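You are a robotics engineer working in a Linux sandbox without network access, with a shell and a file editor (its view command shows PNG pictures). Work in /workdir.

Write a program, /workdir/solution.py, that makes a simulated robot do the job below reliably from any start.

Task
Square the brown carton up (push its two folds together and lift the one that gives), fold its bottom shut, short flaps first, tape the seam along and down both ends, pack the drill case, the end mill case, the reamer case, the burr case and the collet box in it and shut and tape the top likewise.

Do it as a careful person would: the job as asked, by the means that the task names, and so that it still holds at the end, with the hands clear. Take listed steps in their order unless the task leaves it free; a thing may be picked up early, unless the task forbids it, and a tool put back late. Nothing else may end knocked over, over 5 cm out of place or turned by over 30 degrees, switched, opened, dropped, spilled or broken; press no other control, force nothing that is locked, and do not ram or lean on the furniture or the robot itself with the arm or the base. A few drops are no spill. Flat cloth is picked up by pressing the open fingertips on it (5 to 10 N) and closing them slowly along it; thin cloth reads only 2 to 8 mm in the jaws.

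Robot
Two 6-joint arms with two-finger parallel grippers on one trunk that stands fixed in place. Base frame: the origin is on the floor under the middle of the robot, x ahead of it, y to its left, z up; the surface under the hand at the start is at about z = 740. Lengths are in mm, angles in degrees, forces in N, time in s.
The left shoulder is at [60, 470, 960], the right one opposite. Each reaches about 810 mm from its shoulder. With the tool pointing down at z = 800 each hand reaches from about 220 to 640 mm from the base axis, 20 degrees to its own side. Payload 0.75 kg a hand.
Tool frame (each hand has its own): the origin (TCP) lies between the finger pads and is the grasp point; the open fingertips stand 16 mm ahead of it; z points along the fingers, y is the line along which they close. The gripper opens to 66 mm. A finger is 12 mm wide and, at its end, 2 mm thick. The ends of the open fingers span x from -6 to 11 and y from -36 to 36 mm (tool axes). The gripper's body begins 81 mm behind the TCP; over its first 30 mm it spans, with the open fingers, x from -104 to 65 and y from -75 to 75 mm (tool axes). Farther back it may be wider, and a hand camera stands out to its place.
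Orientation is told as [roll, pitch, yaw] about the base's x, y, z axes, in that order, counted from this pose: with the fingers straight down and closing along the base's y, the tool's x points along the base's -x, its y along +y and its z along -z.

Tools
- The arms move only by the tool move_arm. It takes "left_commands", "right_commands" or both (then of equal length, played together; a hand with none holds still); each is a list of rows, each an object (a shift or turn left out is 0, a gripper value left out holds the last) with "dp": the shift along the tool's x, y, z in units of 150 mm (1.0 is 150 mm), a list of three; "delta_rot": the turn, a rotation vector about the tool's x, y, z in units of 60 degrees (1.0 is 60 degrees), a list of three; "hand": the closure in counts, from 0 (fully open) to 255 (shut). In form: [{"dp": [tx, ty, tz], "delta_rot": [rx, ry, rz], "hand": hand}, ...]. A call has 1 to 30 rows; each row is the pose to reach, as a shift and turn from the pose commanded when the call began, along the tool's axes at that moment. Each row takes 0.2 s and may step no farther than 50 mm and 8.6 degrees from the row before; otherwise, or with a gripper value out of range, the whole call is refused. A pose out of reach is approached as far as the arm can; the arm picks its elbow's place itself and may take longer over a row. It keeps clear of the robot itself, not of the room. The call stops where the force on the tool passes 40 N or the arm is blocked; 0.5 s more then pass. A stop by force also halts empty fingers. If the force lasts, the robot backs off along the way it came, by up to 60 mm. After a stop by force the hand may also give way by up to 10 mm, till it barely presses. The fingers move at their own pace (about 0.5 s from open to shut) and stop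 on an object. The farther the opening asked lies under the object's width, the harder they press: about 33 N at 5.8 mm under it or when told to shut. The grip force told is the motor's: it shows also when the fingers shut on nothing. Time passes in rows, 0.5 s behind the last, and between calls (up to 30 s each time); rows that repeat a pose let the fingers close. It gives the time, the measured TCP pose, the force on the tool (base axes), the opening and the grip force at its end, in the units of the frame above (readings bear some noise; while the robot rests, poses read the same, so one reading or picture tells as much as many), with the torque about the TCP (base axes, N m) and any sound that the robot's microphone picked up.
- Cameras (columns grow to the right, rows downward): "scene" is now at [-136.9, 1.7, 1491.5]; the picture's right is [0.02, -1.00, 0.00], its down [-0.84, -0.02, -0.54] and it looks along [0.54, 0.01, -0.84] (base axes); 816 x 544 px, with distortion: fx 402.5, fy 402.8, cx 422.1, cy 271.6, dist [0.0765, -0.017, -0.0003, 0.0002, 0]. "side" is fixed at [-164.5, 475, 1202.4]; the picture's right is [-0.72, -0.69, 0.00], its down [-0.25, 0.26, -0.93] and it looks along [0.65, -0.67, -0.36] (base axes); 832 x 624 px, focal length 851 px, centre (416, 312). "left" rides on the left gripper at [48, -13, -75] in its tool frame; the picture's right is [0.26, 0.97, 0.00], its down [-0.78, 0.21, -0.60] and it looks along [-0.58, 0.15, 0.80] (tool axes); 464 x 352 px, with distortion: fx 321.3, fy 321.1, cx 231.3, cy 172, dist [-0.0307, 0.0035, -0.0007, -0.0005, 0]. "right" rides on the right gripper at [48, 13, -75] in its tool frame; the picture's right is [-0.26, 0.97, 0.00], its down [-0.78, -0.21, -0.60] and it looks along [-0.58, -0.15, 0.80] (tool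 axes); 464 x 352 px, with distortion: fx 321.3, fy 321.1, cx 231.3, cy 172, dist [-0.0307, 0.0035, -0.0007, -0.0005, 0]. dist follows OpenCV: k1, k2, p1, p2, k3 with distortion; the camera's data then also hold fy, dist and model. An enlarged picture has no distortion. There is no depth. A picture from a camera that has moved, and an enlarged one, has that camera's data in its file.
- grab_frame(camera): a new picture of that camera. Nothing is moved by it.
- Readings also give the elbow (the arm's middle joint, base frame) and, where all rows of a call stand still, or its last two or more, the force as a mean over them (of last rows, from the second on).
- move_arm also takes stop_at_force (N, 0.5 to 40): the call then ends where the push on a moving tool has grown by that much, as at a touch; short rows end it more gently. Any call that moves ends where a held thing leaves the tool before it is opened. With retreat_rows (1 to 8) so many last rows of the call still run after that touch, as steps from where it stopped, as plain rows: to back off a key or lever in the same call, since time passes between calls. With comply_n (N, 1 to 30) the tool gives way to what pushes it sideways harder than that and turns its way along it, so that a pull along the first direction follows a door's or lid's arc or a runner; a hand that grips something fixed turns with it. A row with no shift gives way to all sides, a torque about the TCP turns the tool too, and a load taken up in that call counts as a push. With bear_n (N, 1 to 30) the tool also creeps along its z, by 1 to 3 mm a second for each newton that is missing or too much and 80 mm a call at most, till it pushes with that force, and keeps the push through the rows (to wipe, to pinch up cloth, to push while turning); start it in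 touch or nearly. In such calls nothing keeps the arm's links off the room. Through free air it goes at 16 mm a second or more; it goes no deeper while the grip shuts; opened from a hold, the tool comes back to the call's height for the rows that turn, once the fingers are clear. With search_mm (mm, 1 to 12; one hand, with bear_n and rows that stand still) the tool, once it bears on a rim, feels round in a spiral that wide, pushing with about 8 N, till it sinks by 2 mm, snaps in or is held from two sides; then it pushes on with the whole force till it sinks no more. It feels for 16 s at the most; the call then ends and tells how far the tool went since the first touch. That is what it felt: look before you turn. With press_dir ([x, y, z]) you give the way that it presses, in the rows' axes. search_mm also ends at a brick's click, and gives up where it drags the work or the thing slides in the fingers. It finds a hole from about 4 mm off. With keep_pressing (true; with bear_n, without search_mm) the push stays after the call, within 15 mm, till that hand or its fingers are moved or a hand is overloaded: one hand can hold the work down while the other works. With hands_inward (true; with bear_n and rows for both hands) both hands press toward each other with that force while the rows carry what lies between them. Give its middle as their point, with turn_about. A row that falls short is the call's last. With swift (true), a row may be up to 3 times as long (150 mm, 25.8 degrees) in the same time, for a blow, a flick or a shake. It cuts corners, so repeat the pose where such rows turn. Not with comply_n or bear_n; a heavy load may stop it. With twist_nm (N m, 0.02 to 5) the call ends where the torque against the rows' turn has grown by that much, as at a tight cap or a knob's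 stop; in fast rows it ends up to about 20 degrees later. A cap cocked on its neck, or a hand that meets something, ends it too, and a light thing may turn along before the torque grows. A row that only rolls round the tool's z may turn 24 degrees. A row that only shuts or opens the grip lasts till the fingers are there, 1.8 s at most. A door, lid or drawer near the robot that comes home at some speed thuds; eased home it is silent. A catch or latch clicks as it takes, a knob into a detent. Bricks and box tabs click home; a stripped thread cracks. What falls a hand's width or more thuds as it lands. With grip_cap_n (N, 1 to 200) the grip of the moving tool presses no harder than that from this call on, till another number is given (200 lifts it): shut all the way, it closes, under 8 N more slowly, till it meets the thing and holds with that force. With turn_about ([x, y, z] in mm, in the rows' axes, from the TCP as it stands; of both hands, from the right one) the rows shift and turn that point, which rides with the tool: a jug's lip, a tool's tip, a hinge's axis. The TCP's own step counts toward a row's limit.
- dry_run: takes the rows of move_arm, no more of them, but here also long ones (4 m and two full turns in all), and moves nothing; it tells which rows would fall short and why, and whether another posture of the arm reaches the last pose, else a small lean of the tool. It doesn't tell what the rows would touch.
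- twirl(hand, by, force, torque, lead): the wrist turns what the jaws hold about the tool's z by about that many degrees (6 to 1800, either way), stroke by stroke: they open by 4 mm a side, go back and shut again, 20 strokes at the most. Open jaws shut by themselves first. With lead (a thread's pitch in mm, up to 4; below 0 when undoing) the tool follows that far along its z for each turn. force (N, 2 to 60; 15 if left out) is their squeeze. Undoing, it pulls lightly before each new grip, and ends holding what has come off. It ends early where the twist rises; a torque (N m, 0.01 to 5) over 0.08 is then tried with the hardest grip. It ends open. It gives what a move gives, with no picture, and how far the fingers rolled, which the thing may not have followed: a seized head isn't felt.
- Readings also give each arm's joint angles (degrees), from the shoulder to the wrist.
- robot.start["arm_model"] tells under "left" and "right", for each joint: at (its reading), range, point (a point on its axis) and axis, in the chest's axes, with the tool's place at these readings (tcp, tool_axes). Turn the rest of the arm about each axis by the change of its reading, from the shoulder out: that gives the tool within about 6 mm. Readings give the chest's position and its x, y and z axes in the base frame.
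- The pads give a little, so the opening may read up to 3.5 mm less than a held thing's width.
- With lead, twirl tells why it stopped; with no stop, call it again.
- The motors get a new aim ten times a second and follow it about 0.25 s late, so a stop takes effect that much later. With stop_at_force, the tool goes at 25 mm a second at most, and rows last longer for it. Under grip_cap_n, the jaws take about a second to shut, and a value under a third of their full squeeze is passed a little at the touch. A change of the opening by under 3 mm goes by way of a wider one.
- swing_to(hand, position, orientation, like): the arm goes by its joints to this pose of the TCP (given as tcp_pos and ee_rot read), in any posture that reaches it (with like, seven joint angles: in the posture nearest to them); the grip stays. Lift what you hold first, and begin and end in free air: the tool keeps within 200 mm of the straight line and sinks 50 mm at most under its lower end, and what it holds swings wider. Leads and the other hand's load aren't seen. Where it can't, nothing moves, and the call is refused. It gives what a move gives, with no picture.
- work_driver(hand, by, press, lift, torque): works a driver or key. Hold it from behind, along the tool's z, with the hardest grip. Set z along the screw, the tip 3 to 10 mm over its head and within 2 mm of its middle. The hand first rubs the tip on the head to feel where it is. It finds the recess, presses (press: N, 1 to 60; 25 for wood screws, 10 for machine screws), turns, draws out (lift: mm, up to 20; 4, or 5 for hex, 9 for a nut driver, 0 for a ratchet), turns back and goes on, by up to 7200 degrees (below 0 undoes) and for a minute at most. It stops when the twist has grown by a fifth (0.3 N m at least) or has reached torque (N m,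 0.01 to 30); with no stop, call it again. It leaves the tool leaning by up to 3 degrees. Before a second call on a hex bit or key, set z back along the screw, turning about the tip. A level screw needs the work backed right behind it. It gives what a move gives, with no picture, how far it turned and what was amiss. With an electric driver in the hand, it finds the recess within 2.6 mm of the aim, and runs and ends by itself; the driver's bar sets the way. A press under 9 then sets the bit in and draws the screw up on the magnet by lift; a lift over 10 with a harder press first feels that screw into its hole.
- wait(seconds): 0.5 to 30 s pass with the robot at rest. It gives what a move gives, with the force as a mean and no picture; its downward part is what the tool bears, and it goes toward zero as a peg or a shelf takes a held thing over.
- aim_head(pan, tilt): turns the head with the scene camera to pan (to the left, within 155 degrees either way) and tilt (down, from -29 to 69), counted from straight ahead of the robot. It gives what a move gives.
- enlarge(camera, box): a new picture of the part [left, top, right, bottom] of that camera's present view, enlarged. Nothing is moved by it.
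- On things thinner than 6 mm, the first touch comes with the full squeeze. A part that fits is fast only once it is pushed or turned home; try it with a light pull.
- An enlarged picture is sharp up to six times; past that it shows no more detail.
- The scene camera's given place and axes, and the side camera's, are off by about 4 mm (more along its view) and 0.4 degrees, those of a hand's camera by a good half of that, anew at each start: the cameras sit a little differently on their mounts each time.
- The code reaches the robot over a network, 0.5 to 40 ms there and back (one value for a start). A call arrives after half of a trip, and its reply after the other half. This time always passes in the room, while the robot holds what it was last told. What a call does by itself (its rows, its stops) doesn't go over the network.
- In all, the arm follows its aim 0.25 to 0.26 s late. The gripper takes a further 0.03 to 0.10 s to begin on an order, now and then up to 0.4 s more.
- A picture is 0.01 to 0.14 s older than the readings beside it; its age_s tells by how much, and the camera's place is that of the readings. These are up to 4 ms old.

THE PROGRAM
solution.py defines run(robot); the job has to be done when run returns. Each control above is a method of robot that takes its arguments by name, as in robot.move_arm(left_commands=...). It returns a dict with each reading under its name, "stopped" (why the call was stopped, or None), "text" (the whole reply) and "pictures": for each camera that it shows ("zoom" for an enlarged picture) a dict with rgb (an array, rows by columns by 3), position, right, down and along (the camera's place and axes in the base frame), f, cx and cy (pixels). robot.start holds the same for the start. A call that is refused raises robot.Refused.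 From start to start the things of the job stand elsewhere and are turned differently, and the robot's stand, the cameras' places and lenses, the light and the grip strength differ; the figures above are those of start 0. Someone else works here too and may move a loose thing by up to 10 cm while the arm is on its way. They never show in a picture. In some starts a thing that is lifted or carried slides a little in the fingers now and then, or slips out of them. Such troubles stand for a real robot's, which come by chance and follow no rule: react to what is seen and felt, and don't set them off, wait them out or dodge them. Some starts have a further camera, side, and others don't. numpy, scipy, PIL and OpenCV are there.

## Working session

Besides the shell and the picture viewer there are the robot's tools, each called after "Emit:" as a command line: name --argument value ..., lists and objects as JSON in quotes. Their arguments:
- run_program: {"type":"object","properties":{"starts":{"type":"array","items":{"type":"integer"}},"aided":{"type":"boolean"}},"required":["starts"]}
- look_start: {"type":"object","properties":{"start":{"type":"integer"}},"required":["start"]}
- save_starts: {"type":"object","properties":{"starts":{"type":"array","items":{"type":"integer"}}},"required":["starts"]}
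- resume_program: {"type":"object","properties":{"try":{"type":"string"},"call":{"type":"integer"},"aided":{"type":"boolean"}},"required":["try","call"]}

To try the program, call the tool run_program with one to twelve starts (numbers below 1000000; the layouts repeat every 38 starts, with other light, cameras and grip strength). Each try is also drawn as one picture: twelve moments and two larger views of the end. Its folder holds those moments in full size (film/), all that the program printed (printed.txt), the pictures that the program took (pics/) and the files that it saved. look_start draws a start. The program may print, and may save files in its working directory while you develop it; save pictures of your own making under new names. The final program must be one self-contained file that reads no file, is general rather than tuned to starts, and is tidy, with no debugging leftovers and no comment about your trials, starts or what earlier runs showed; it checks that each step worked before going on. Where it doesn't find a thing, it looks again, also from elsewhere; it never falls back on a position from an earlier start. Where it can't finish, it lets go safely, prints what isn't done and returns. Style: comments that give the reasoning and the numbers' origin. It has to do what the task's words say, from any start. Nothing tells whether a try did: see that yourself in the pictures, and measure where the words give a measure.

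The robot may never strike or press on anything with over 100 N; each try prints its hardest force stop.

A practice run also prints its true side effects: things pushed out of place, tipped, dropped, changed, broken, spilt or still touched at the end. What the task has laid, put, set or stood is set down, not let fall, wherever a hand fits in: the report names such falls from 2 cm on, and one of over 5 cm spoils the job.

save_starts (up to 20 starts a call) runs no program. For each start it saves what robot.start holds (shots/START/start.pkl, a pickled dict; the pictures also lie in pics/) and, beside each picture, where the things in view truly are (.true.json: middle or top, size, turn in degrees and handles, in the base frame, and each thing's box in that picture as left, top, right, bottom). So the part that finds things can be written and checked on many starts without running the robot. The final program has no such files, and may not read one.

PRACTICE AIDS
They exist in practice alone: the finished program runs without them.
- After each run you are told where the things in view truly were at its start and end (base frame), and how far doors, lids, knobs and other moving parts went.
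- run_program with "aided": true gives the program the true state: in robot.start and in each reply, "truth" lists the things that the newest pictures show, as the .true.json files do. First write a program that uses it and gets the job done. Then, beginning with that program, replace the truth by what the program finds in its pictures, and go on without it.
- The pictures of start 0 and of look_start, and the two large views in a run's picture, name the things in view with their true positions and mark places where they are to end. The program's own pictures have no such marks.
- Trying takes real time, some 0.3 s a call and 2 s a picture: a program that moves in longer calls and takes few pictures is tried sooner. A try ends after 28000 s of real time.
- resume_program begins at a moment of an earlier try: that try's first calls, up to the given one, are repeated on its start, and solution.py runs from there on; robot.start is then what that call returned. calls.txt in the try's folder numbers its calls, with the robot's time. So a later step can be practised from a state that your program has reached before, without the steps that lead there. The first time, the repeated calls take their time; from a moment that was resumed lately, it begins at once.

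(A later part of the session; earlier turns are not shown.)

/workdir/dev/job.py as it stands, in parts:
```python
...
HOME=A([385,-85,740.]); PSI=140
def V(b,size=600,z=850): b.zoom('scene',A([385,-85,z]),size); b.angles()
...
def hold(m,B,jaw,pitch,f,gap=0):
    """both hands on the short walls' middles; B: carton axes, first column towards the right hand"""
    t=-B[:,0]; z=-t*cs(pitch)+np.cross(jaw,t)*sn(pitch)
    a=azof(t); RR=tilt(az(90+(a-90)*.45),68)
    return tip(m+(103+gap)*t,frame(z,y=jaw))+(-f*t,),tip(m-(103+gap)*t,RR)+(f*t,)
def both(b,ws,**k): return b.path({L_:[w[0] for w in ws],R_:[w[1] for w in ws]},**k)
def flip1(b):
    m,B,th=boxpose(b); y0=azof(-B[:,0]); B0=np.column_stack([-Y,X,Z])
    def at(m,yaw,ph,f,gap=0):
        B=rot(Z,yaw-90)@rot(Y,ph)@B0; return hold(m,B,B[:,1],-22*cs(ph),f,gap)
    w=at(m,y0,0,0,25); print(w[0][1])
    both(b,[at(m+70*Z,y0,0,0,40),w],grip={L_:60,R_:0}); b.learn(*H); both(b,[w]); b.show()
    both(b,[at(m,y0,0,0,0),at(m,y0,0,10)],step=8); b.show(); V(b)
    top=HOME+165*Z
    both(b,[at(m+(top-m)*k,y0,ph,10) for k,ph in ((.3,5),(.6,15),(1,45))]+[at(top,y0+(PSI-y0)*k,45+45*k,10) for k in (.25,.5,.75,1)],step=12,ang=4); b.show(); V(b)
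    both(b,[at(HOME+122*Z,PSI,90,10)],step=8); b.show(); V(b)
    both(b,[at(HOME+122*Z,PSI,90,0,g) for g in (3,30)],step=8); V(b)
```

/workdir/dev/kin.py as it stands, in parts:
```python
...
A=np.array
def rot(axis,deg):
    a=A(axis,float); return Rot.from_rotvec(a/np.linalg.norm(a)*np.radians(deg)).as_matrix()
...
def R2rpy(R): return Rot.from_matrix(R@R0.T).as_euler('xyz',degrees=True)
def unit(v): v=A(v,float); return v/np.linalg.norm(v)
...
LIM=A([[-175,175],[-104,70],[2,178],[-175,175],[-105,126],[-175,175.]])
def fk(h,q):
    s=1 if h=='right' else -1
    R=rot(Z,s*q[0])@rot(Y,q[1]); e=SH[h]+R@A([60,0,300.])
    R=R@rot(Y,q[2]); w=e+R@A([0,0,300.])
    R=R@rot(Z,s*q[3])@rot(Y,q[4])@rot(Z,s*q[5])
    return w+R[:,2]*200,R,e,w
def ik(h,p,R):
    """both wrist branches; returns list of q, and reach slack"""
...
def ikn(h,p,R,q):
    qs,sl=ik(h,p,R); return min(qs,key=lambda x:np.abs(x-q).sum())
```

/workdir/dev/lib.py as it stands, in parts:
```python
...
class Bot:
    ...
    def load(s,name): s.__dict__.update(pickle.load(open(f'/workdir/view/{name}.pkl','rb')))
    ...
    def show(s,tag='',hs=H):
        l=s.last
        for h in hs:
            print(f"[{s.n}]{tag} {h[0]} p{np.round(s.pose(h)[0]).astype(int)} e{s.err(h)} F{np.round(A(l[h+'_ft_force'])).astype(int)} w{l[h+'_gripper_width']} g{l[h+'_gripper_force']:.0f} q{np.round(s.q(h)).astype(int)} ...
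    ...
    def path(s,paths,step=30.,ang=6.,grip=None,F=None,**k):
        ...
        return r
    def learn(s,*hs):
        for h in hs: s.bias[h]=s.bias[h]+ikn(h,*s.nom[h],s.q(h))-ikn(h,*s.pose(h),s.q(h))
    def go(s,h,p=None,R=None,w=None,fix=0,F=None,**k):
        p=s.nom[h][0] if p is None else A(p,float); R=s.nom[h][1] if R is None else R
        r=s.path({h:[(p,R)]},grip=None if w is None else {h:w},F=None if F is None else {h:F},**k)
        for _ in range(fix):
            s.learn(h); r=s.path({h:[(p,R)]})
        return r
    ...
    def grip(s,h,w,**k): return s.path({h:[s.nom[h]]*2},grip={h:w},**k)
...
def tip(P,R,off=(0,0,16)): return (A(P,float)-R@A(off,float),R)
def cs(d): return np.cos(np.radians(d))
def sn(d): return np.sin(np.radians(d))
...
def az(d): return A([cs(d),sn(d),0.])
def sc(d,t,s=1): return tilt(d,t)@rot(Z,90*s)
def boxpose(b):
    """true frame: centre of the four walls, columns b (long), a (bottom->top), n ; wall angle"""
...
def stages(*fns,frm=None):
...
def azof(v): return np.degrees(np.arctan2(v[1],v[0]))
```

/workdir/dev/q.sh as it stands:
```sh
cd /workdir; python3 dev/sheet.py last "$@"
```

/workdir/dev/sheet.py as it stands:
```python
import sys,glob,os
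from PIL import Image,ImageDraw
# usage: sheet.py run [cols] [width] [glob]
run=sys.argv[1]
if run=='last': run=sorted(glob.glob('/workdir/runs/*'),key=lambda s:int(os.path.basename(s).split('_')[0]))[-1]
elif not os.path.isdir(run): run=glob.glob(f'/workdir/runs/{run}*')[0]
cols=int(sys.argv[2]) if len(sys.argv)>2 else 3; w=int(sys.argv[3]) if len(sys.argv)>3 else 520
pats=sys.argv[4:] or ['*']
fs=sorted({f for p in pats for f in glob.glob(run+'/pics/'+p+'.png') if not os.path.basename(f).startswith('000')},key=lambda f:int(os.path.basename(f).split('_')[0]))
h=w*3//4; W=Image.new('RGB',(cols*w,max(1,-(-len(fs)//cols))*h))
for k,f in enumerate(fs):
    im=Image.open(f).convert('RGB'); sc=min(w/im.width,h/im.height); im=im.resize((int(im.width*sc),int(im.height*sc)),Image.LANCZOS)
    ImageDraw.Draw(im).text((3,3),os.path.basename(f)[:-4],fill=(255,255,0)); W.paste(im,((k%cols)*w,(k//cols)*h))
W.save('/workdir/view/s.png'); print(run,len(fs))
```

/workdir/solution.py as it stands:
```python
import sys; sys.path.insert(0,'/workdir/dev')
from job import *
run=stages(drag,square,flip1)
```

Emit:
run_program --starts '[34]' --aided true

```text
start 34: the program ran to its end; ended at 48 s after 26 calls; force stops 0; side effects: pk carton right is still touched; pk carton left is still touched; picture: runs/021_start34/film.png
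truly, at the start (base frame, mm): brown carton middle [416.0, -64.0, 742.0], turned -77.0 degrees; drill case middle [472.0, 144.0, 751.0], turned -87.0 degrees; brown carton inside top [375.0, -74.0, 818.0], turned -77.0 degrees; end mill case middle [502.0, 323.0, 752.0], turned -127.0 degrees; reamer case middle [638.0, 231.0, 753.0], turned 14.0 degrees; burr case middle [320.0, 191.0, 750.0], turned -66.0 degrees; collet box middle [614.0, 320.0, 764.0], turned -37.0 degrees; brown carton left bottom flap middle [330.0, -58.0, 748.0], turned to 0.0 degrees (shut 90.0, open 0.0); brown carton front bottom flap middle [332.0, -84.0, 742.0], turned to 0.0 degrees (shut 90.0, open 0.0); brown carton back bottom flap middle [366.0, -230.0, 751.0], turned to 0.0 degrees (shut 90.0, open 0.0); brown carton left wall middle [411.0, -40.0, 748.0], turned to 2.0 degrees (shut 90.0, open 0.0); brown carton back wall middle [450.0, -210.0, 751.0], turned to 178.0 degrees (shut 90.0, open 0.0); brown carton left top flap middle [491.0, -21.0, 748.0], turned to 0.0 degrees (shut 90.0, open 0.0); brown carton front top flap middle [500.0, -45.0, 742.0], turned to 0.0 degrees (shut 90.0, open 0.0); brown carton back top flap middle [534.0, -191.0, 751.0], turned to 0.0 degrees (shut 90.0, open 0.0)
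truly, at the end (base frame, mm): brown carton middle [408.0, -81.0, 742.0], turned -91.0 degrees; drill case middle [472.0, 144.0, 751.0], turned -87.0 degrees; brown carton inside top [366.0, -80.0, 819.0], turned -91.0 degrees; end mill case middle [502.0, 323.0, 752.0], turned -127.0 degrees; reamer case middle [638.0, 231.0, 753.0], turned 14.0 degrees; burr case middle [320.0, 191.0, 750.0], turned -66.0 degrees; collet box middle [614.0, 320.0, 764.0], turned -37.0 degrees; brown carton left wall middle [409.0, 4.0, 817.0], turned to 76.7 degrees (shut 90.0, open 0.0); brown carton right wall middle [406.0, -200.0, 816.0], turned to 76.7 degrees (shut 90.0, open 0.0); brown carton right top flap middle [489.0, -201.0, 816.0], turned to -0.0 degrees (shut 90.0, open 0.0); brown carton left top flap middle [491.0, 3.0, 817.0], turned to 0.0 degrees (shut 90.0, open 0.0); brown carton left bottom flap middle [327.0, 5.0, 817.0], turned to 0.0 degrees (shut 90.0, open 0.0); brown carton right bottom flap middle [324.0, -199.0, 816.0], turned to 0.0 degrees (shut 90.0, open 0.0); brown carton back wall middle [407.0, -115.0, 892.0], turned to 103.3 degrees (shut 90.0, open 0.0); brown carton back top flap middle [494.0, -116.0, 892.0], turned to 0.0 degrees (shut 90.0, open 0.0); brown carton front top flap middle [494.0, -82.0, 742.0], turned to 0.1 degrees (shut 90.0, open 0.0)
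truly, parts that move: brown carton left bottom flap turns from 90 (shut) to 0 (open) degrees: 0 at the start, 0 to 0 on the way, 0 at the end; brown carton front bottom flap turns from 90 (shut) to 0 (open) degrees: 0 at the start, 0 to 0.1 on the way, 0.1 at the end; brown carton back bottom flap turns from 90 (shut) to 0 (open) degrees: 0 at the start, 0 to 0 on the way, 0 at the end; brown carton left wall turns from 90 (shut) to 0 (open) degrees: 2 at the start, 2 to 135 on the way, 76.7 at the end; brown carton back wall turns from 90 (shut) to 0 (open) degrees: 178 at the start, 45 to 178 on the way, 103.3 at the end; brown carton left top flap turns from 90 (shut) to 0 (open) degrees: 0 at the start, 0 to 0 on the way, 0 at the end; brown carton front top flap turns from 90 (shut) to 0 (open) degrees: 0 at the start, 0 to 0.1 on the way, 0.1 at the end; brown carton back top flap turns from 90 (shut) to 0 (open) degrees: 0 at the start, 0 to 0 on the way, 0 at the end
```

```bash
cd /workdir; cat view/log.txt; sh dev/q.sh 4 400
```

```text
== drag
   T [403.0, -96.0, 742.0] -90.0 0 bbf=0 btf=0 bw=178 fbf=0 ftf=0 lbf=0 ltf=0 lw=2 rbf=0 
SAVED drag at call 7
== square
   T [404.0, -83.0, 742.0] -93.0 0 bbf=0 btf=0 bw=45 fbf=0.1 ftf=0.1 lw=135 rbf=0 rtf=-0 rw=135 
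   T [406.0, -82.0, 742.0] -92.0 0 bbf=0 btf=0 bw=102.6 lbf=0 ltf=0 lw=77.4 rbf=0 rtf=-0 rw=77.4 
   T [406.0, -82.0, 742.0] -92.0 0 bbf=0 btf=0 bw=102.6 lbf=0 ltf=0 lw=77.4 rbf=0 rtf=-0 rw=77.4 
SAVED square at call 22
== flip1
[[ 0.   1.  -0. ]
 [ 0.4 -0.  -0.9]
 [-0.9  0.  -0.4]]
[24] l p[410  44 823] e[ 1.  -0.8 -0.1] F[-4  3  3] w60.4 g0 q[  34   43  100  103   53 -141] 
[24] r p[ 403 -241  822] e[ 1.8  0.1 -1.2] F[-4  0  2] w0.1 g21 q[   7   35  121   88   67 -154] 
[25] l p[410  18 824] e[ 1.3 -1.2  1.2] F[-2 11  2] w60.7 g0 q[  37   45   96  103   52 -139] 
[25] r p[ 407 -217  821] e[ 4.8 -1.2 -1.5] F[ -2 -10   2] w0.1 g21 q[  11   36  120   92   65 -153] 
   T [408.0, -81.0, 742.0] -91.0 0 btf=0 bw=103.3 ftf=0.1 lbf=0 ltf=0 lw=76.7 rbf=0 rtf=-0 rw=76.7 
Traceback (most recent call last):
  File "/workdir/dev/lib.py", line 139, in run
    for fn in fns: print('==',fn.__name__); fn(b); b.save(fn.__name__)
                                            ~~^^^
  File "/workdir/dev/job.py", line 42, in flip1
    both(b,[at(m+(top-m)*k,y0,ph,10) for k,ph in ((.3,5),(.6,15),(1,45))]+[at(top,y0+(PSI-y0)*k,45+45*k,10) for k in (.25,.5,.75,1)],step=12,ang=4); b.show(); V(b)
    ~~~~^^^^^^^^^^^^^^^^^^^^^^^^^^^^^^^^^^^^^^^^^^^^^^^^^^^^^^^^^^^^^^^^^^^^^^^^^^^^^^^^^^^^^^^^^^^^^^^^^^^^^^^^^^^^^^^^^^^^^^^^^^^^^^^^^^^^^^^^^^^
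  File "/workdir/dev/job.py", line 33, in both
    def both(b,ws,**k): return b.path({L_:[w[0] for w in ws],R_:[w[1] for w in ws]},**k)
                               ~~~~~~^^^^^^^^^^^^^^^^^^^^^^^^^^^^^^^^^^^^^^^^^^^^^^^^^^^
  File "/workdir/dev/lib.py", line 51, in path
    rows[h]+=[s.tocmd(h,cur[h][0]+(p-cur[h][0])*j/m,cur[h][1]@Rot.from_rotvec(rv*j/m).as_matrix(),cf[h]+(nf[h]-cf[h])*j/m) for j in range(1,m+1)]
              ~~~~~~~^^^^^^^^^^^^^^^^^^^^^^^^^^^^^^^^^^^^^^^^^^^^^^^^^^^^^^^^^^^^^^^^^^^^^^^^^^^^^^^^^^^^^^^^^^^^^^^^^^^^^
  File "/workdir/dev/lib.py", line 37, in tocmd
    if ik(h,p,R)[1]<0 or (q<LIM[:,0]).any() or (q>LIM[:,1]).any() or np.abs(q-s.qd[h]).max()>40: raise ValueError(f'reach {h} {p} {q} slack {ik(h,p,R)[1]:.0f}')
                                                                                                 ^^^^^^^^^^^^^^^^^^^^^^^^^^^^^^^^^^^^^^^^^^^^^^^^^^^^^^^^^^^^^^^
ValueError: reach left [322.3  15.2 905.5] [  58.4   31.2  125.5  175.3   65.5 -103.1] slack 277
/workdir/runs/021_start34 5
```

View /workdir/view/s.png

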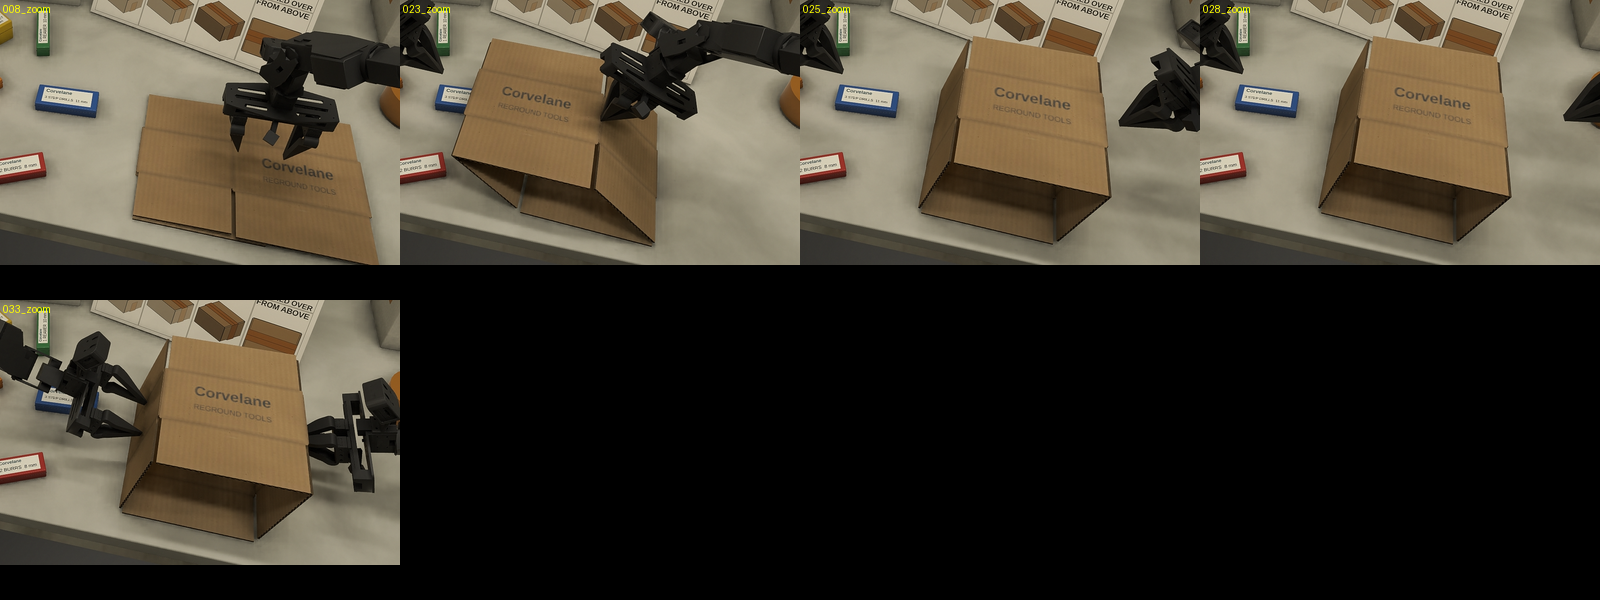

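```bash
cd /workdir; python3 - <<'E'
s=open('dev/lib.py').read()
s=s.replace("""    def learn(s,*hs):""","""    def trace(s,h,poses,q):
        \"\"\"joint margin (deg) along poses from q; <0 = infeasible\"\"\"
        cur=fk(h,q)[:2]; worst=99
        for w in poses:
            p,R=w[:2]; rv=Rot.from_matrix(cur[1].T@R).as_rotvec(); m=int(max(np.linalg.norm(p-cur[0])/25,np.degrees(np.linalg.norm(rv))/5))+1
            for j in range(1,m+1):
                pp=cur[0]+(p-cur[0])*j/m; RR=cur[1]@Rot.from_rotvec(rv*j/m).as_matrix(); q2=ikn(h,pp,RR,q)
                worst=min(worst,ik(h,pp,RR)[1],(q2-LIM[:,0]).min(),(LIM[:,1]-q2).min(),30-np.abs(q2-q).max()); q=q2
            cur=(p,R)
        return worst
    def enter(s,h,poses,w=None):
        \"\"\"go to poses[0] in the wrist posture in which the rest can follow\"\"\"
        p,R=poses[0][:2]; direct=s.trace(h,poses,s.qd[h])
        if direct<2:
            qs=ik(h,p,R)[0]; sc_=[s.trace(h,poses,q) for q in qs]; q=qs[int(np.argmax(sc_))]
            print('   swing',h,'direct %.0f'%direct,np.round(sc_),np.round(s.qd[h]),np.round(q))
            if max(sc_)<0: raise ValueError('no posture')
            s.swing(h,q)
        return s.go(h,p,R,w=w,F=0*Z)
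    def swing(s,h,q):
        p,R=fk(h,q)[:2]; s.qd[h]=q; s.nom[h]=(p,R); s.F[h]=np.zeros(6); s.bias[h]=np.zeros(6)
        r=s.call('swing_to',hand=h,position=p.tolist(),orientation=R2rpy(R).tolist(),like=np.insert(q,2,0).tolist())
        s.cmd[h]=(p,R)
        if r['stopped']: print('STOP',r['stopped'])
    def learn(s,*hs):""")
open('dev/lib.py','w').write(s)
s=open('dev/job.py').read()
s=s[:s.index('def flip1')]+'''def enter2(b,ws,wl=None,wr=None):
    b.enter(L_,[w[0] for w in ws],wl); b.enter(R_,[w[1] for w in ws],wr)
def flip1(b):
    m,B,th=boxpose(b); y0=azof(-B[:,0]); B0=np.column_stack([-Y,X,Z])
    def at(m,yaw,ph,f,gap=0):
        B=rot(Z,yaw-90)@rot(Y,ph)@B0; return hold(m,B,B[:,1],-22*cs(ph),f,gap)
    top=HOME+165*Z
    pre=[at(m+120*Z,y0,0,0,70),at(m,y0,0,0,25)]
    turn=[at(m+(top-m)*k,y0,ph,10) for k,ph in ((.3,5),(.6,15),(1,45))]+[at(top,y0+(PSI-y0)*k,45+45*k,10) for k in (.25,.5,.75,1)]
    enter2(b,pre+turn,60,0); b.show()
    both(b,pre); b.learn(*H); both(b,pre[1:]); b.show()
    both(b,[at(m,y0,0,0,0),at(m,y0,0,10)],step=8); b.show()
    both(b,turn,step=12,ang=4); b.show(); V(b)
    both(b,[at(HOME+122*Z,PSI,90,10)],step=8); b.show(); V(b)
    both(b,[at(HOME+122*Z,PSI,90,0,g) for g in (3,30)],step=8); V(b)
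def standing(b):
    """middle of the rim, t along the seam (towards the left hand), s across (towards the right hand), e along the short walls"""
    m,B,th=boxpose(b); t=unit(B[:,0]*[1,1,0]); e=unit((B@A([cs(th),0,sn(th)]))*[1,1,0])
    if t@az(PSI)<0: t=-t
    s=np.cross(Z,t); e=e*np.sign(e@s); print('   box',m,'t %.1f'%azof(t),'th',th,'up',B[:,1])
    return m+48*Z,t,s,e
def shorts(b):
    c,t,s,e=standing(b); n=np.cross(e,Z)
    def at(ph,gap=0,r=48):
        o=[]
        for sg in (1,-1):
            i=-sg*unit(n+(t-n)*np.clip(ph/70,0,1)); P=c-3*Z+sg*100*t+r*(Z*cs(ph)+i*sn(ph))+(4+gap)*(-i*cs(ph)+Z*sn(ph))
            d=-t if sg>0 else az(azof(t)-np.interp(ph,[0,100],[30,5]))
            o.append(tip(P,sc(d,np.interp(ph,[0,90,140],[55,35,18]),1 if sg<0 else -1))+(0*Z,))
        return o
    pre=[at(0,70,90),at(0,20)]; ws=[at(p) for p in range(0,151,15)]
    enter2(b,pre+ws,0,0); both(b,pre); b.learn(*H); both(b,pre[1:]); b.show(); V(b)
    for i,j in ((0,4),(4,7),(7,9),(9,10)): both(b,ws[i:j],step=8); b.show(); V(b)
    both(b,ws[5:9][::-1]+[at(60,20),at(30,50,90)],step=12); V(b)
'''
open('dev/job.py','w').write(s)
E
cat > dev/fake.py <<'E'
"""kinematic stand-in for the robot: checks reach of a dev script offline"""
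import sys,pickle; sys.path.insert(0,'/workdir/dev')
import job
from lib import *
def check(frm,*fns):
    b=Bot.__new__(Bot); b.load(frm)
    def call(name,**k):
        b.n+=1
        for h in H:
            p,R=b.nom[h]; b.last=dict(b.last); b.last[h+'_tcp_pos']=p; b.last[h+'_ee_rot']=R2rpy(R); b.last[h+'_joint angles']=np.insert(b.qd[h],2,0)
        return {'stopped':None,'pictures':{'zoom':None,'left':None,'right':None,'scene':None},'text':''}
    b.call=call; b.angles=lambda:None
    for f in fns:
        if isinstance(f,tuple): job.boxpose=lambda b,f=f:f
        else: print('==',f.__name__); f(b)
    return b
def up(z=863,th=79,sg=-1): return (job.HOME+(z-740)*Z,np.column_stack([-az(job.PSI),sg*Z,np.cross(-az(job.PSI),sg*Z)]),th)
E
cd dev; python3 -c "
from fake import *
from job import *
check('square',flip1,up(),shorts)"
```

```text
== flip1
   swing left direct -323 [-323.   22.] [ 24.  15. 112.  60.  50. -16.] [ 29.  24. 106. -91. -56.  56.]
[25] l p[411  90 943] e[0. 0. 0.] F[ 2 -2 -2] w0.1 g19 q[ 29  24 106 -91 -56  56] 
[25] r p[ 400 -286  943] e[0. 0. 0.] F[ 2  1 -2] w0.1 g21 q[   0   14  123   75   74 -134] 
[27] l p[409  45 823] e[0. 0. 0.] F[ 2 -2 -2] w0.1 g19 q[ 34  43 100 -78 -53  39] 
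[27] r p[ 401 -241  823] e[0. 0. 0.] F[ 2  1 -2] w0.1 g21 q[   7   35  121   88   67 -154] 
[28] l p[409  20 823] e[0. 0. 0.] F[ 2 -2 -2] w0.1 g19 q[ 37  45  96 -77 -51  41] 
[28] r p[ 402 -216  823] e[0. 0. 0.] F[ 2  1 -2] w0.1 g21 q[  11   35  120   91   65 -153] 
[30] l p[294  -9 905] e[0. 0. 0.] F[ 2 -2 -2] w0.1 g19 q[ 77  35 118  40 -68  73] 
[30] r p[ 470 -165  911] e[0. 0. 0.] F[ 2  1 -2] w0.1 g21 q[  16   42   80   68   84 -122] 
[32] l p[294  -9 862] e[0. 0. 0.] F[ 2 -2 -2] w0.1 g19 q[ 77  43 116  39 -73  76] 
[32] r p[ 470 -165  868] e[0. 0. 0.] F[ 2  1 -2] w0.1 g21 q[  16   46   80   68   82 -127] 
== shorts
   box [385. -85. 863.] t 140.0 th 79 up [-0. -0. -1.]
[39] l p[283   6 965] e[0. 0. 0.] F[ 2 -2 -2] w0.1 g19 q[ 75  12 111 104 -29   5] 
[39] r p[ 481 -180  965] e[0. 0. 0.] F[ 2  1 -2] w0.1 g21 q[ 16  33  77  56  82 -18] 
[41] l p[322 -35 956] e[0. 0. 0.] F[ 2 -2 -2] w0.1 g19 q[ 70  22  92 139 -32 -32] 
[41] r p[ 445 -137  956] e[0. 0. 0.] F[ 2  1 -2] w0.1 g21 q[ 25  34  72  45  84 -15] 
[43] l p[338 -46 925] e[0. 0. 0.] F[ 2 -2 -2] w0.1 g19 q[ 67  29  81 157 -40 -49] 
[43] r p[ 431 -125  925] e[0. 0. 0.] F[ 2  1 -2] w0.1 g21 q[ 30  37  68  34  85 -18] 
[45] l p[337 -44 902] e[0. 0. 0.] F[ 2 -2 -2] w0.1 g19 q[ 65  35  72 167 -51 -58] 
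[45] r p[ 433 -126  902] e[0. 0. 0.] F[ 2  1 -2] w0.1 g21 q[ 33  37  68  25  81 -17] 
[47] l p[332 -41 892] e[0. 0. 0.] F[ 2 -2 -2] w0.1 g19 q[ 65  37  69 170 -56 -61] 
[47] r p[ 437 -129  892] e[0. 0. 0.] F[ 2  1 -2] w0.1 g21 q[ 35  37  69  20  78 -15] 
```

```bash
cd /workdir; python3 - <<'E'
s=open('dev/lib.py').read()
s=s.replace("""        if direct<2:
            qs=ik(h,p,R)[0]; sc_=[s.trace(h,poses,q) for q in qs]; q=qs[int(np.argmax(sc_))]
""","""        qs=ik(h,p,R)[0]; sc_=[s.trace(h,poses,q) for q in qs]; q=qs[int(np.argmax(sc_))]
        if direct<min(10,max(sc_)-3):
""")
open('dev/lib.py','w').write(s)
s=open('dev/job.py').read()
s=s.replace("for g in (3,30)],step=8); V(b)","for g in (3,30)],step=8); both(b,[at(HOME+240*Z,PSI,90,0,90)]); V(b)")
s=s.replace("pre=[at(0,70,90),at(0,20)]","pre=[at(0,90,70),at(0,20)]")
open('dev/job.py','w').write(s)
E
cd dev; python3 -c "
from fake import *
from job import *
check('square',flip1,up(),shorts)" | grep -i -E "swing|error"; cd ..; sed -i "s/^run=.*/run=stages(flip1,shorts,frm='square')/" solution.py
```

```text
   swing left direct -323 [-323.   22.] [ 24.  15. 112.  60.  50. -16.] [ 29.  24. 106. -91. -56.  56.]
```

Emit:
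resume_program --try "021_start34" --call 22 --aided true

```text
start 34: the program ran to its end; ended at 87 s after 29 calls; force stops 1, the hardest at 40 N; side effects: none; picture: runs/022_start34/film.png
truly, at the start (base frame, mm): brown carton middle [416.0, -64.0, 742.0], turned -77.0 degrees; drill case middle [472.0, 144.0, 751.0], turned -87.0 degrees; brown carton inside top [375.0, -74.0, 818.0], turned -77.0 degrees; end mill case middle [502.0, 323.0, 752.0], turned -127.0 degrees; reamer case middle [638.0, 231.0, 753.0], turned 14.0 degrees; burr case middle [320.0, 191.0, 750.0], turned -66.0 degrees; collet box middle [614.0, 320.0, 764.0], turned -37.0 degrees; brown carton left bottom flap middle [330.0, -58.0, 748.0], turned to 0.0 degrees (shut 90.0, open 0.0); brown carton front bottom flap middle [332.0, -84.0, 742.0], turned to 0.0 degrees (shut 90.0, open 0.0); brown carton back bottom flap middle [366.0, -230.0, 751.0], turned to 0.0 degrees (shut 90.0, open 0.0); brown carton left wall middle [411.0, -40.0, 748.0], turned to 2.0 degrees (shut 90.0, open 0.0); brown carton back wall middle [450.0, -210.0, 751.0], turned to 178.0 degrees (shut 90.0, open 0.0); brown carton left top flap middle [491.0, -21.0, 748.0], turned to 0.0 degrees (shut 90.0, open 0.0); brown carton front top flap middle [500.0, -45.0, 742.0], turned to 0.0 degrees (shut 90.0, open 0.0); brown carton back top flap middle [534.0, -191.0, 751.0], turned to 0.0 degrees (shut 90.0, open 0.0)
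truly, at the end (base frame, mm): brown carton middle [331.0, -143.0, 864.0], turned -42.0 degrees; drill case middle [472.0, 144.0, 751.0], turned -87.0 degrees; brown carton inside top [383.0, -86.0, 906.0], turned -42.0 degrees; end mill case middle [502.0, 323.0, 752.0], turned -127.0 degrees; reamer case middle [638.0, 231.0, 753.0], turned 14.0 degrees; burr case middle [320.0, 191.0, 750.0], turned -66.0 degrees; collet box middle [614.0, 320.0, 764.0], turned -37.0 degrees; brown carton right bottom flap middle [440.0, -136.0, 931.0], turned to 52.7 degrees (shut 90.0, open 0.0); brown carton left bottom flap middle [331.0, -42.0, 933.0], turned to 49.8 degrees (shut 90.0, open 0.0); brown carton back bottom flap middle [441.0, -34.0, 950.0], turned to -1.4 degrees (shut 90.0, open 0.0); brown carton front bottom flap middle [330.0, -144.0, 950.0], turned to -1.4 degrees (shut 90.0, open 0.0); brown carton right wall middle [461.0, -157.0, 864.0], turned to 86.7 degrees (shut 90.0, open 0.0); brown carton left wall middle [310.0, -21.0, 864.0], turned to 86.7 degrees (shut 90.0, open 0.0); brown carton back wall middle [440.0, -35.0, 864.0], turned to 93.3 degrees (shut 90.0, open 0.0); brown carton right top flap middle [461.0, -158.0, 782.0], turned to -0.0 degrees (shut 90.0, open 0.0); brown carton left top flap middle [310.0, -21.0, 782.0], turned to 0.0 degrees (shut 90.0, open 0.0)
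truly, parts that move: brown carton left bottom flap turns from 90 (shut) to 0 (open) degrees: 0 at the start, 0 to 98.1 on the way, 49.8 at the end; brown carton front bottom flap turns from 90 (shut) to 0 (open) degrees: 0 at the start, -6.6 to 0.1 on the way, -1.4 at the end; brown carton back bottom flap turns from 90 (shut) to 0 (open) degrees: 0 at the start, -7.8 to 0 on the way, -1.4 at the end; brown carton left wall turns from 90 (shut) to 0 (open) degrees: 2 at the start, 2 to 135 on the way, 86.7 at the end; brown carton back wall turns from 90 (shut) to 0 (open) degrees: 178 at the start, 45 to 178 on the way, 93.3 at the end; brown carton left top flap turns from 90 (shut) to 0 (open) degrees: 0 at the start, 0 to 0 on the way, 0 at the end; brown carton front top flap turns from 90 (shut) to 0 (open) degrees: 0 at the start, 0 to 1.3 on the way, 1.3 at the end; brown carton back top flap turns from 90 (shut) to 0 (open) degrees: 0 at the start, 0 to 0 on the way, 0 at the end
```

```bash
cd /workdir; cat view/log.txt; sh dev/q.sh 5 380
```

```text
== flip1
   swing left direct -323 [-323.   22.] [ 24.  15. 112.  60.  50. -16.] [ 29.  24. 106. -91. -56.  56.]
[25] l p[408  91 939] e[-2.5  1.4 -4.2] F[ 2 -1 -3] w60.4 g0 q[ 29  24 106 -91 -56  56] 
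[25] r p[ 401 -286  942] e[ 1.   0.3 -1.1] F[-4  1  2] w0.0 g21 q[   0   14  123   76   73 -135] 
[27] l p[410  45 822] e[ 1.1  0.2 -1.3] F[-3  4  3] w60.4 g0 q[ 34  43 100 -77 -53  38] 
[27] r p[ 401 -241  820] e[ 0.1 -0.3 -2.3] F[-3  0  0] w0.0 g22 q[   7   35  122   89   67 -155] 
[28] l p[411  19 823] e[ 2.7 -0.3  0.5] F[-2 14  2] w60.4 g1 q[ 37  45  96 -76 -51  41] 
[28] r p[ 407 -218  824] e[ 4.8 -1.8  1.1] F[ -4 -12   2] w0.0 g21 q[  11   35  120   92   65 -153] 
[30] l p[295 -11 906] e[ 1.3 -2.2  0.8] F[-6  9  3] w60.5 g0 q[ 77  35 117  40 -69  73] 
[30] r p[ 469 -166  914] e[-0.3 -1.1  2.6] F[ 0 -7  0] w0.0 g21 q[  16   41   80   67   84 -122] 
   T [335.0, -149.0, 916.0] -42.0 89 btf=0 bw=87.8 ftf=0.4 lbf=0 ltf=0 lw=92.2 rbf=0 rtf=-0 rw=92.2 
[32] l p[295 -10 864] e[ 1.5 -1.9  1.5] F[-6  7  4] w60.5 g0 q[ 77  43 115  39 -73  76] 
[32] r p[ 469 -166  870] e[-0.7 -1.1  1.7] F[ 3 -8  1] w0.0 g21 q[  16   46   80   68   83 -126] 
   T [336.0, -150.0, 873.0] -42.0 89 btf=0 bw=87.1 ftf=0.4 lbf=0 ltf=0 lw=92.9 rbf=0 rtf=-0 rw=92.9 
   T [329.0, -140.0, 864.0] -41.0 90 bbf=0 bw=95 ftf=0.4 lbf=0 ltf=0 lw=85 rbf=0 rtf=-0 rw=85 
SAVED flip1 at call 36
== shorts
   box [384.  -86.5 864. ] t 139.2 th 85.0 up [ 0.  0. -1.]
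STOP stopped in row 4 (left hand): the force on the tool passed its limit at 40 N (the readings are from after the stop); the commanded pose is now the measured one
[40] l p[283   8 977] e[ 1.3  3.8 10.5] F[ 1  0 -3] w0.0 g0 q[ 74  10 112 103 -28   6] 
[40] r p[ 482 -178  971] e[0.7 3.6 4.6] F[ 1  2 -3] w0.0 g22 q[ 16  32  77  56  82 -18] 
   T [329.0, -141.0, 864.0] -39.0 90 bbf=0 bw=104.1 fbf=0.1 lbf=0 ltf=0 lw=75.9 rbf=0 rtf=-0 rw=75.9 
[42] l p[316 -36 978] e[-6.8 -1.7 21.4] F[-6  8  3] w0.0 g0 q[ 70  19  92 139 -32 -33] 
[42] r p[ 456 -152  969] e[ 13.9 -11.9  12.3] F[-1 -5  2] w0.0 g21 q[ 23  31  73  45  83 -15] 
   T [322.0, -138.0, 864.0] -39.0 90 bbf=-2.9 bw=104.9 fbf=-4 lbf=23.9 ltf=0 lw=75.1 rbf=20 rtf=-0 rw=75.1 
[44] l p[342 -48 957] e[ 4.4 -1.4 31.1] F[-3  5  7] w0.0 g0 q[ 66  27  80 156 -39 -50] 
[44] r p[ 436 -126  948] e[ 6.6  0.8 21.7] F[-4 -4  8] w0.0 g21 q[ 29  35  67  35  85 -18] 
   T [328.0, -140.0, 864.0] -41.0 90 bbf=-7.8 bw=97.2 fbf=-6.6 lbf=55.5 ltf=0 lw=82.8 rbf=58.9 rtf=-0 rw=82.8 
[46] l p[347 -46 930] e[10.6 -0.3 26.7] F[-1  5  2] w0.0 g0 q[ 64  33  72 166 -50 -59] 
[46] r p[ 428 -119  920] e[-3.4  9.1 17.4] F[2 4 5] w0.0 g21 q[ 34  35  69  25  81 -16] 
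   T [332.0, -140.0, 864.0] -42.0 90 bbf=-1.4 bw=92.6 fbf=-1.5 lbf=84.8 ltf=0 lw=87.4 rbf=91.7 rtf=-0 rw=87.4 
[48] l p[342 -43 920] e[10.5 -1.3 26.6] F[0 2 3] w0.0 g0 q[ 64  35  68 170 -56 -62] 
[48] r p[ 430 -120  910] e[-5.6 11.7 17.5] F[0 3 3] w0.0 g22 q[ 36  35  69  20  78 -15] 
   T [332.0, -141.0, 864.0] -42.0 90 bbf=-1.4 bw=92.6 fbf=-1.5 lbf=98.1 ltf=0 lw=87.4 rbf=104.3 rtf=-0 rw=87.4 
   T [331.0, -143.0, 864.0] -42.0 90 bbf=-1.4 bw=93.3 fbf=-1.4 lbf=49.8 ltf=0 lw=86.7 rbf=52.7 rtf=-0 rw=86.7 
SAVED shorts at call 51
/workdir/runs/022_start34 10
```

View /workdir/view/s.png

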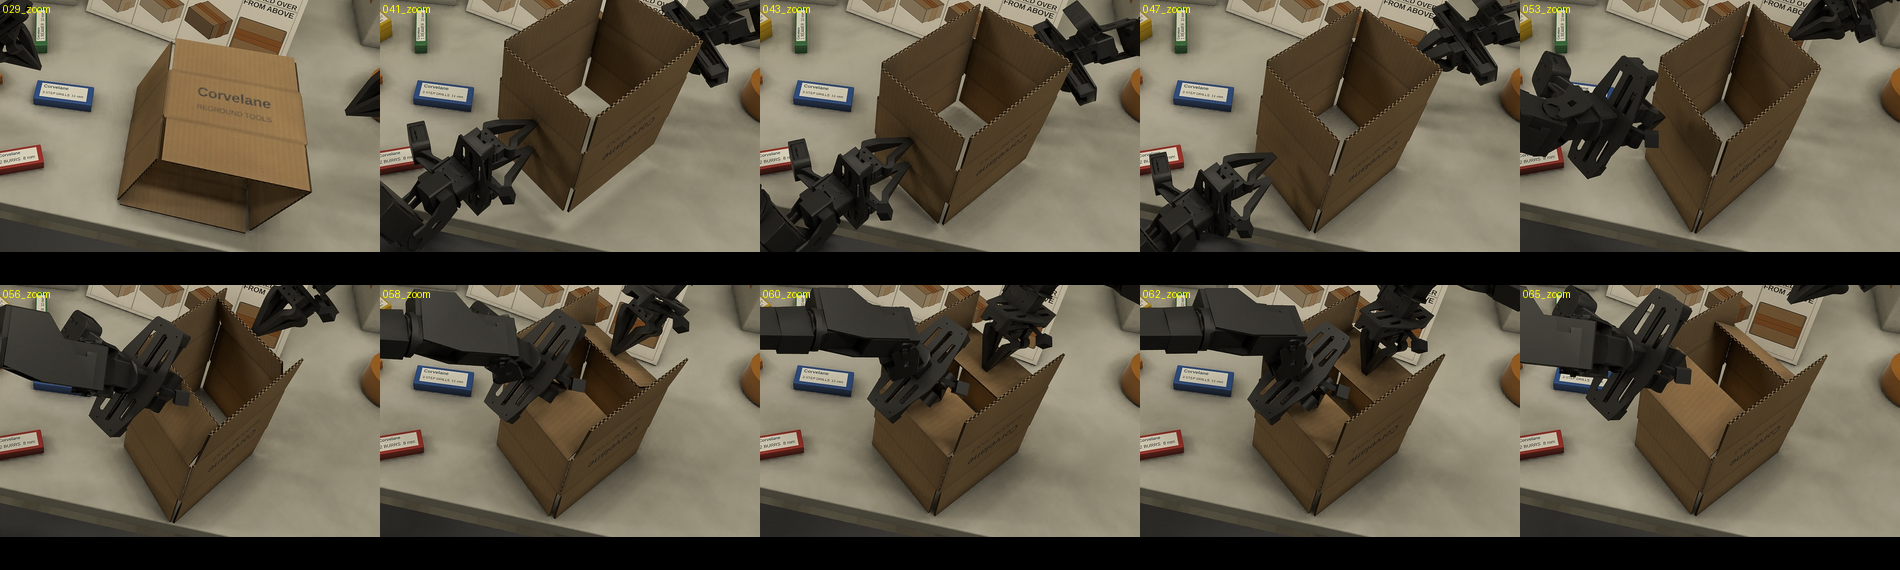

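```bash
cd /workdir; tail -n 18 runs/022_start34/calls.txt; cd dev; python3 -c "
from fake import *
from job import *
import lib
o=Bot.tocmd
def t(s,h,*a):
    r=o(s,h,*a)
    if h==L_ and s.n<40: print(s.n,a[0],s.qd[h])
    return r
Bot.tocmd=t
check('flip1',shorts)" | head -40
```

```text
34 67.0 s move_arm
35 67.8 s move_arm
36 67.8 s enlarge
37 69.7 s move_arm
38 73.5 s move_arm
39 75.0 s move_arm
40 76.3 s move_arm
41 76.3 s enlarge
42 78.8 s move_arm
43 78.8 s enlarge
44 80.7 s move_arm
45 80.7 s enlarge
46 82.1 s move_arm
47 82.1 s enlarge
48 83.3 s move_arm
49 83.3 s enlarge
50 86.8 s move_arm
51 86.8 s enlarge
== shorts
   box [384.  -86.5 864. ] t 139.2 th 85.0 up [ 0.  0. -1.]
36 [226.2  50.2 981.4] [ 87.2  10.7 133.1  56.3 -61.2  60.3]
36 [227.5  51.1 982.7] [ 86.5   7.1 132.1  61.7 -53.4  54. ]
36 [228.8  52.  984.1] [ 85.4   4.2 130.4  69.  -46.3  45.7]
36 [230.1  52.9 985.5] [ 84.2   1.9 128.2  78.9 -40.2  35.1]
36 [231.5  53.8 986.8] [ 82.7   0.3 125.5  91.6 -35.8  21.7]
36 [232.8  54.7 988.2] [ 81.   -0.6 122.3 106.7 -33.6   6. ]
38 [232.8  54.7 988.2] [ 81.   -0.6 122.3 106.7 -33.6   6. ]
38 [249.1  38.  980.8] [ 78.7   3.4 118.9 105.5 -31.5   6.1]
38 [265.3  21.3 973.5] [ 76.6   7.5 115.1 104.7 -29.7   5.7]
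38 [281.6   4.6 966.2] [ 74.8  11.5 111.  104.6 -28.3   4.7]
39 [281.6   4.6 966.2] [ 74.8  11.5 111.  104.6 -28.3   4.7]
[40] l p[282   5 966] e[0. 0. 0.] F[ 1 -4 -5] w60.4 g0 q[ 75  11 111 105 -28   5] 
[40] r p[ 481 -181  966] e[0. 0. 0.] F[ 1  1 -3] w0.0 g21 q[ 16  32  77  56  82 -18] 
[42] l p[323 -35 957] e[0. 0. 0.] F[ 1 -4 -5] w60.4 g0 q[ 69  21  92 140 -32 -33] 
[42] r p[ 443 -141  957] e[0. 0. 0.] F[ 1  1 -3] w0.0 g21 q[ 25  32  74  45  83 -16] 
[44] l p[338 -47 926] e[0. 0. 0.] F[ 1 -4 -5] w60.4 g0 q[ 67  29  81 157 -40 -50] 
[44] r p[ 429 -127  926] e[0. 0. 0.] F[ 1  1 -3] w0.0 g21 q[ 30  36  69  34  84 -18] 
[46] l p[336 -45 903] e[0. 0. 0.] F[ 1 -4 -5] w60.4 g0 q[ 65  35  72 167 -51 -59] 
[46] r p[ 431 -128  903] e[0. 0. 0.] F[ 1  1 -3] w0.0 g21 q[ 33  36  70  25  80 -17] 
[48] l p[332 -42 893] e[0. 0. 0.] F[ 1 -4 -5] w60.4 g0 q[ 65  37  69 171 -56 -62] 
[48] r p[ 436 -132  893] e[0. 0. 0.] F[ 1  1 -3] w0.0 g21 q[ 34  36  71  20  78 -15] 
```

View /workdir/runs/022_start34/film.png

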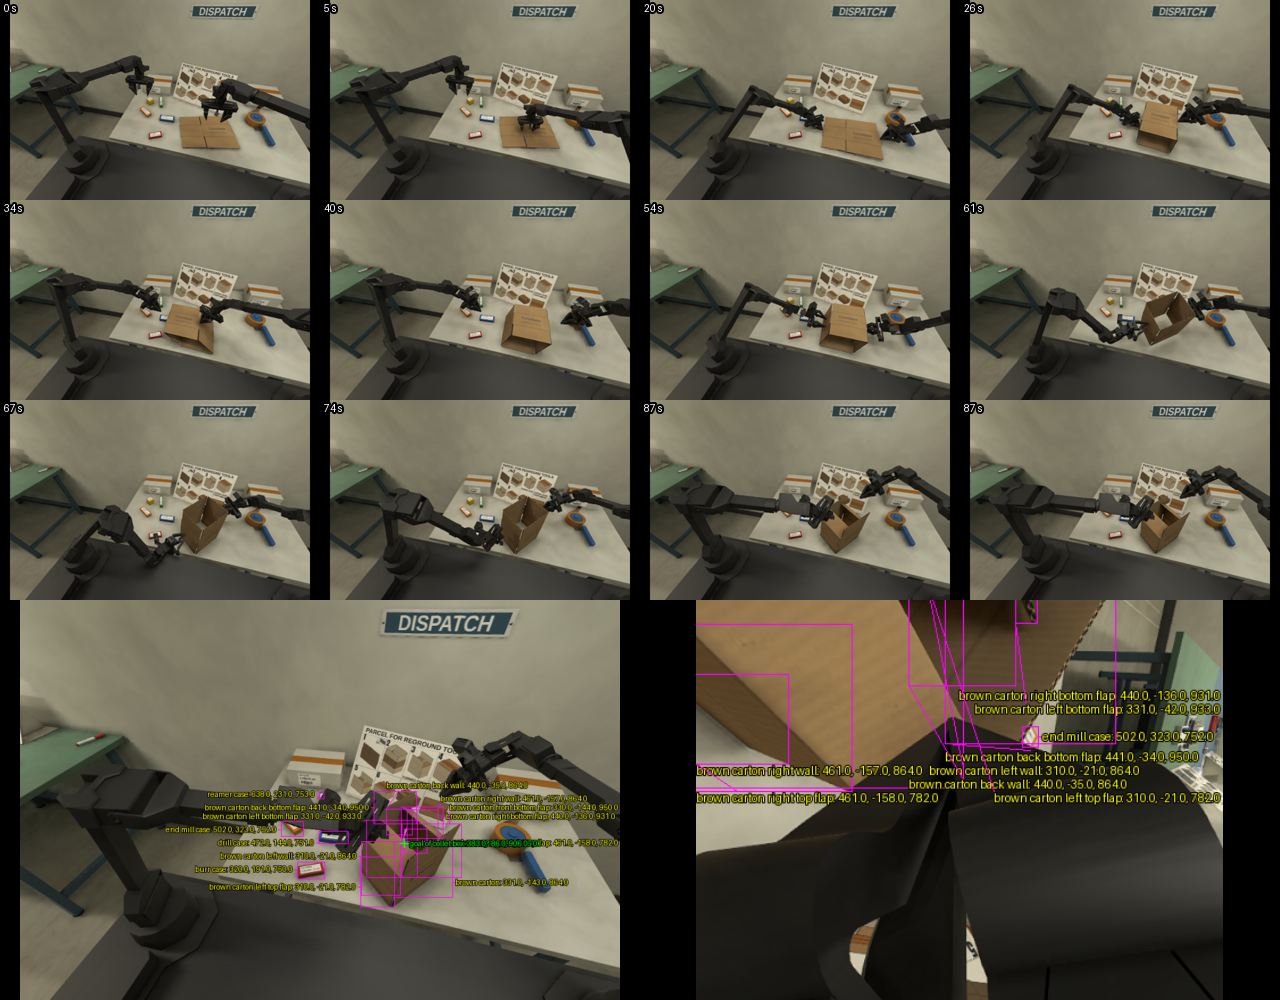

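```bash
cd /workdir; cat > solution.py <<'E'
import sys; sys.path.insert(0,'/workdir/dev')
from job import *
def t(b):
    p0,R0_=b.nom[L_]; p=A([232.8,54.7,988.2]); R=sc(-az(139.2),55,-1)
    print(b.cmd[L_][0],R2rpy(b.cmd[L_][1]))
    r=b.call('dry_run',left_commands=[{'dp':[0,0,.1]}]); print(r)
    r=b.call('dry_run',left_commands=[{'dp':[0,0,10]}]); print(r['text'])
    r=b.go(L_,p,R); b.show(hs=[L_]); print(r['text'])
    b.go(L_,p0,R0_); b.show(hs=[L_])
    b.grip(L_,0); b.show(hs=[L_]); b.grip(L_,60)
    r=b.go(L_,p,R,w=0); b.show(hs=[L_])
    b.swing(L_,b.qd[L_]); b.show(hs=[L_]); print(b.last['text'])
    b.go(L_); b.show(hs=[L_])
run=stages(t,frm='flip1')
E
```

```text
(no output)
```

Emit:
resume_program --try "022_start34" --call 36 --aided false

```text
start 34: the program ran to its end; ended at 77 s after 9 calls; force stops 0; side effects: none; picture: runs/023_start34/film.png
truly, at the start (base frame, mm): brown carton middle [416.0, -64.0, 742.0], turned -77.0 degrees; drill case middle [472.0, 144.0, 751.0], turned -87.0 degrees; brown carton inside top [375.0, -74.0, 818.0], turned -77.0 degrees; end mill case middle [502.0, 323.0, 752.0], turned -127.0 degrees; reamer case middle [638.0, 231.0, 753.0], turned 14.0 degrees; burr case middle [320.0, 191.0, 750.0], turned -66.0 degrees; collet box middle [614.0, 320.0, 764.0], turned -37.0 degrees; brown carton left bottom flap middle [330.0, -58.0, 748.0], turned to 0.0 degrees (shut 90.0, open 0.0); brown carton front bottom flap middle [332.0, -84.0, 742.0], turned to 0.0 degrees (shut 90.0, open 0.0); brown carton back bottom flap middle [366.0, -230.0, 751.0], turned to 0.0 degrees (shut 90.0, open 0.0); brown carton left wall middle [411.0, -40.0, 748.0], turned to 2.0 degrees (shut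 90.0, open 0.0); brown carton back wall middle [450.0, -210.0, 751.0], turned to 178.0 degrees (shut 90.0, open 0.0); brown carton left top flap middle [491.0, -21.0, 748.0], turned to 0.0 degrees (shut 90.0, open 0.0); brown carton front top flap middle [500.0, -45.0, 742.0], turned to 0.0 degrees (shut 90.0, open 0.0); brown carton back top flap middle [534.0, -191.0, 751.0], turned to 0.0 degrees (shut 90.0, open 0.0)
truly, at the end (base frame, mm): brown carton middle [330.0, -140.0, 864.0], turned -41.0 degrees; drill case middle [472.0, 144.0, 751.0], turned -87.0 degrees; brown carton inside top [380.0, -82.0, 906.0], turned -41.0 degrees; end mill case middle [502.0, 323.0, 752.0], turned -127.0 degrees; reamer case middle [638.0, 231.0, 753.0], turned 14.0 degrees; burr case middle [320.0, 191.0, 750.0], turned -66.0 degrees; collet box middle [614.0, 320.0, 764.0], turned -37.0 degrees; brown carton right wall middle [462.0, -153.0, 864.0], turned to 84.9 degrees (shut 90.0, open 0.0); brown carton right bottom flap middle [462.0, -153.0, 946.0], turned to 0.0 degrees (shut 90.0, open 0.0); brown carton left bottom flap middle [308.0, -19.0, 946.0], turned to 0.0 degrees (shut 90.0, open 0.0); brown carton right top flap middle [462.0, -153.0, 782.0], turned to -0.0 degrees (shut 90.0, open 0.0); brown carton left wall middle [308.0, -19.0, 864.0], turned to 84.9 degrees (shut 90.0, open 0.0); brown carton back wall middle [440.0, -32.0, 864.0], turned to 95.1 degrees (shut 90.0, open 0.0); brown carton back bottom flap middle [440.0, -32.0, 950.0], turned to 0.0 degrees (shut 90.0, open 0.0); brown carton front bottom flap middle [330.0, -140.0, 950.0], turned to 0.1 degrees (shut 90.0, open 0.0); brown carton back top flap middle [440.0, -32.0, 778.0], turned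 to 0.0 degrees (shut 90.0, open 0.0)
truly, parts that move: brown carton left bottom flap turns from 90 (shut) to 0 (open) degrees: 0 at the start, 0 to 0 on the way, 0 at the end; brown carton front bottom flap turns from 90 (shut) to 0 (open) degrees: 0 at the start, 0 to 0.1 on the way, 0.1 at the end; brown carton back bottom flap turns from 90 (shut) to 0 (open) degrees: 0 at the start, 0 to 0 on the way, 0 at the end; brown carton left wall turns from 90 (shut) to 0 (open) degrees: 2 at the start, 2 to 92.3 on the way, 84.9 at the end; brown carton back wall turns from 90 (shut) to 0 (open) degrees: 178 at the start, 87.7 to 178 on the way, 95.1 at the end; brown carton left top flap turns from 90 (shut) to 0 (open) degrees: 0 at the start, 0 to 0 on the way, 0 at the end; brown carton front top flap turns from 90 (shut) to 0 (open) degrees: 0 at the start, 0 to 0.8 on the way, 0.8 at the end; brown carton back top flap turns from 90 (shut) to 0 (open) degrees: 0 at the start, 0 to 0 on the way, 0 at the end
```

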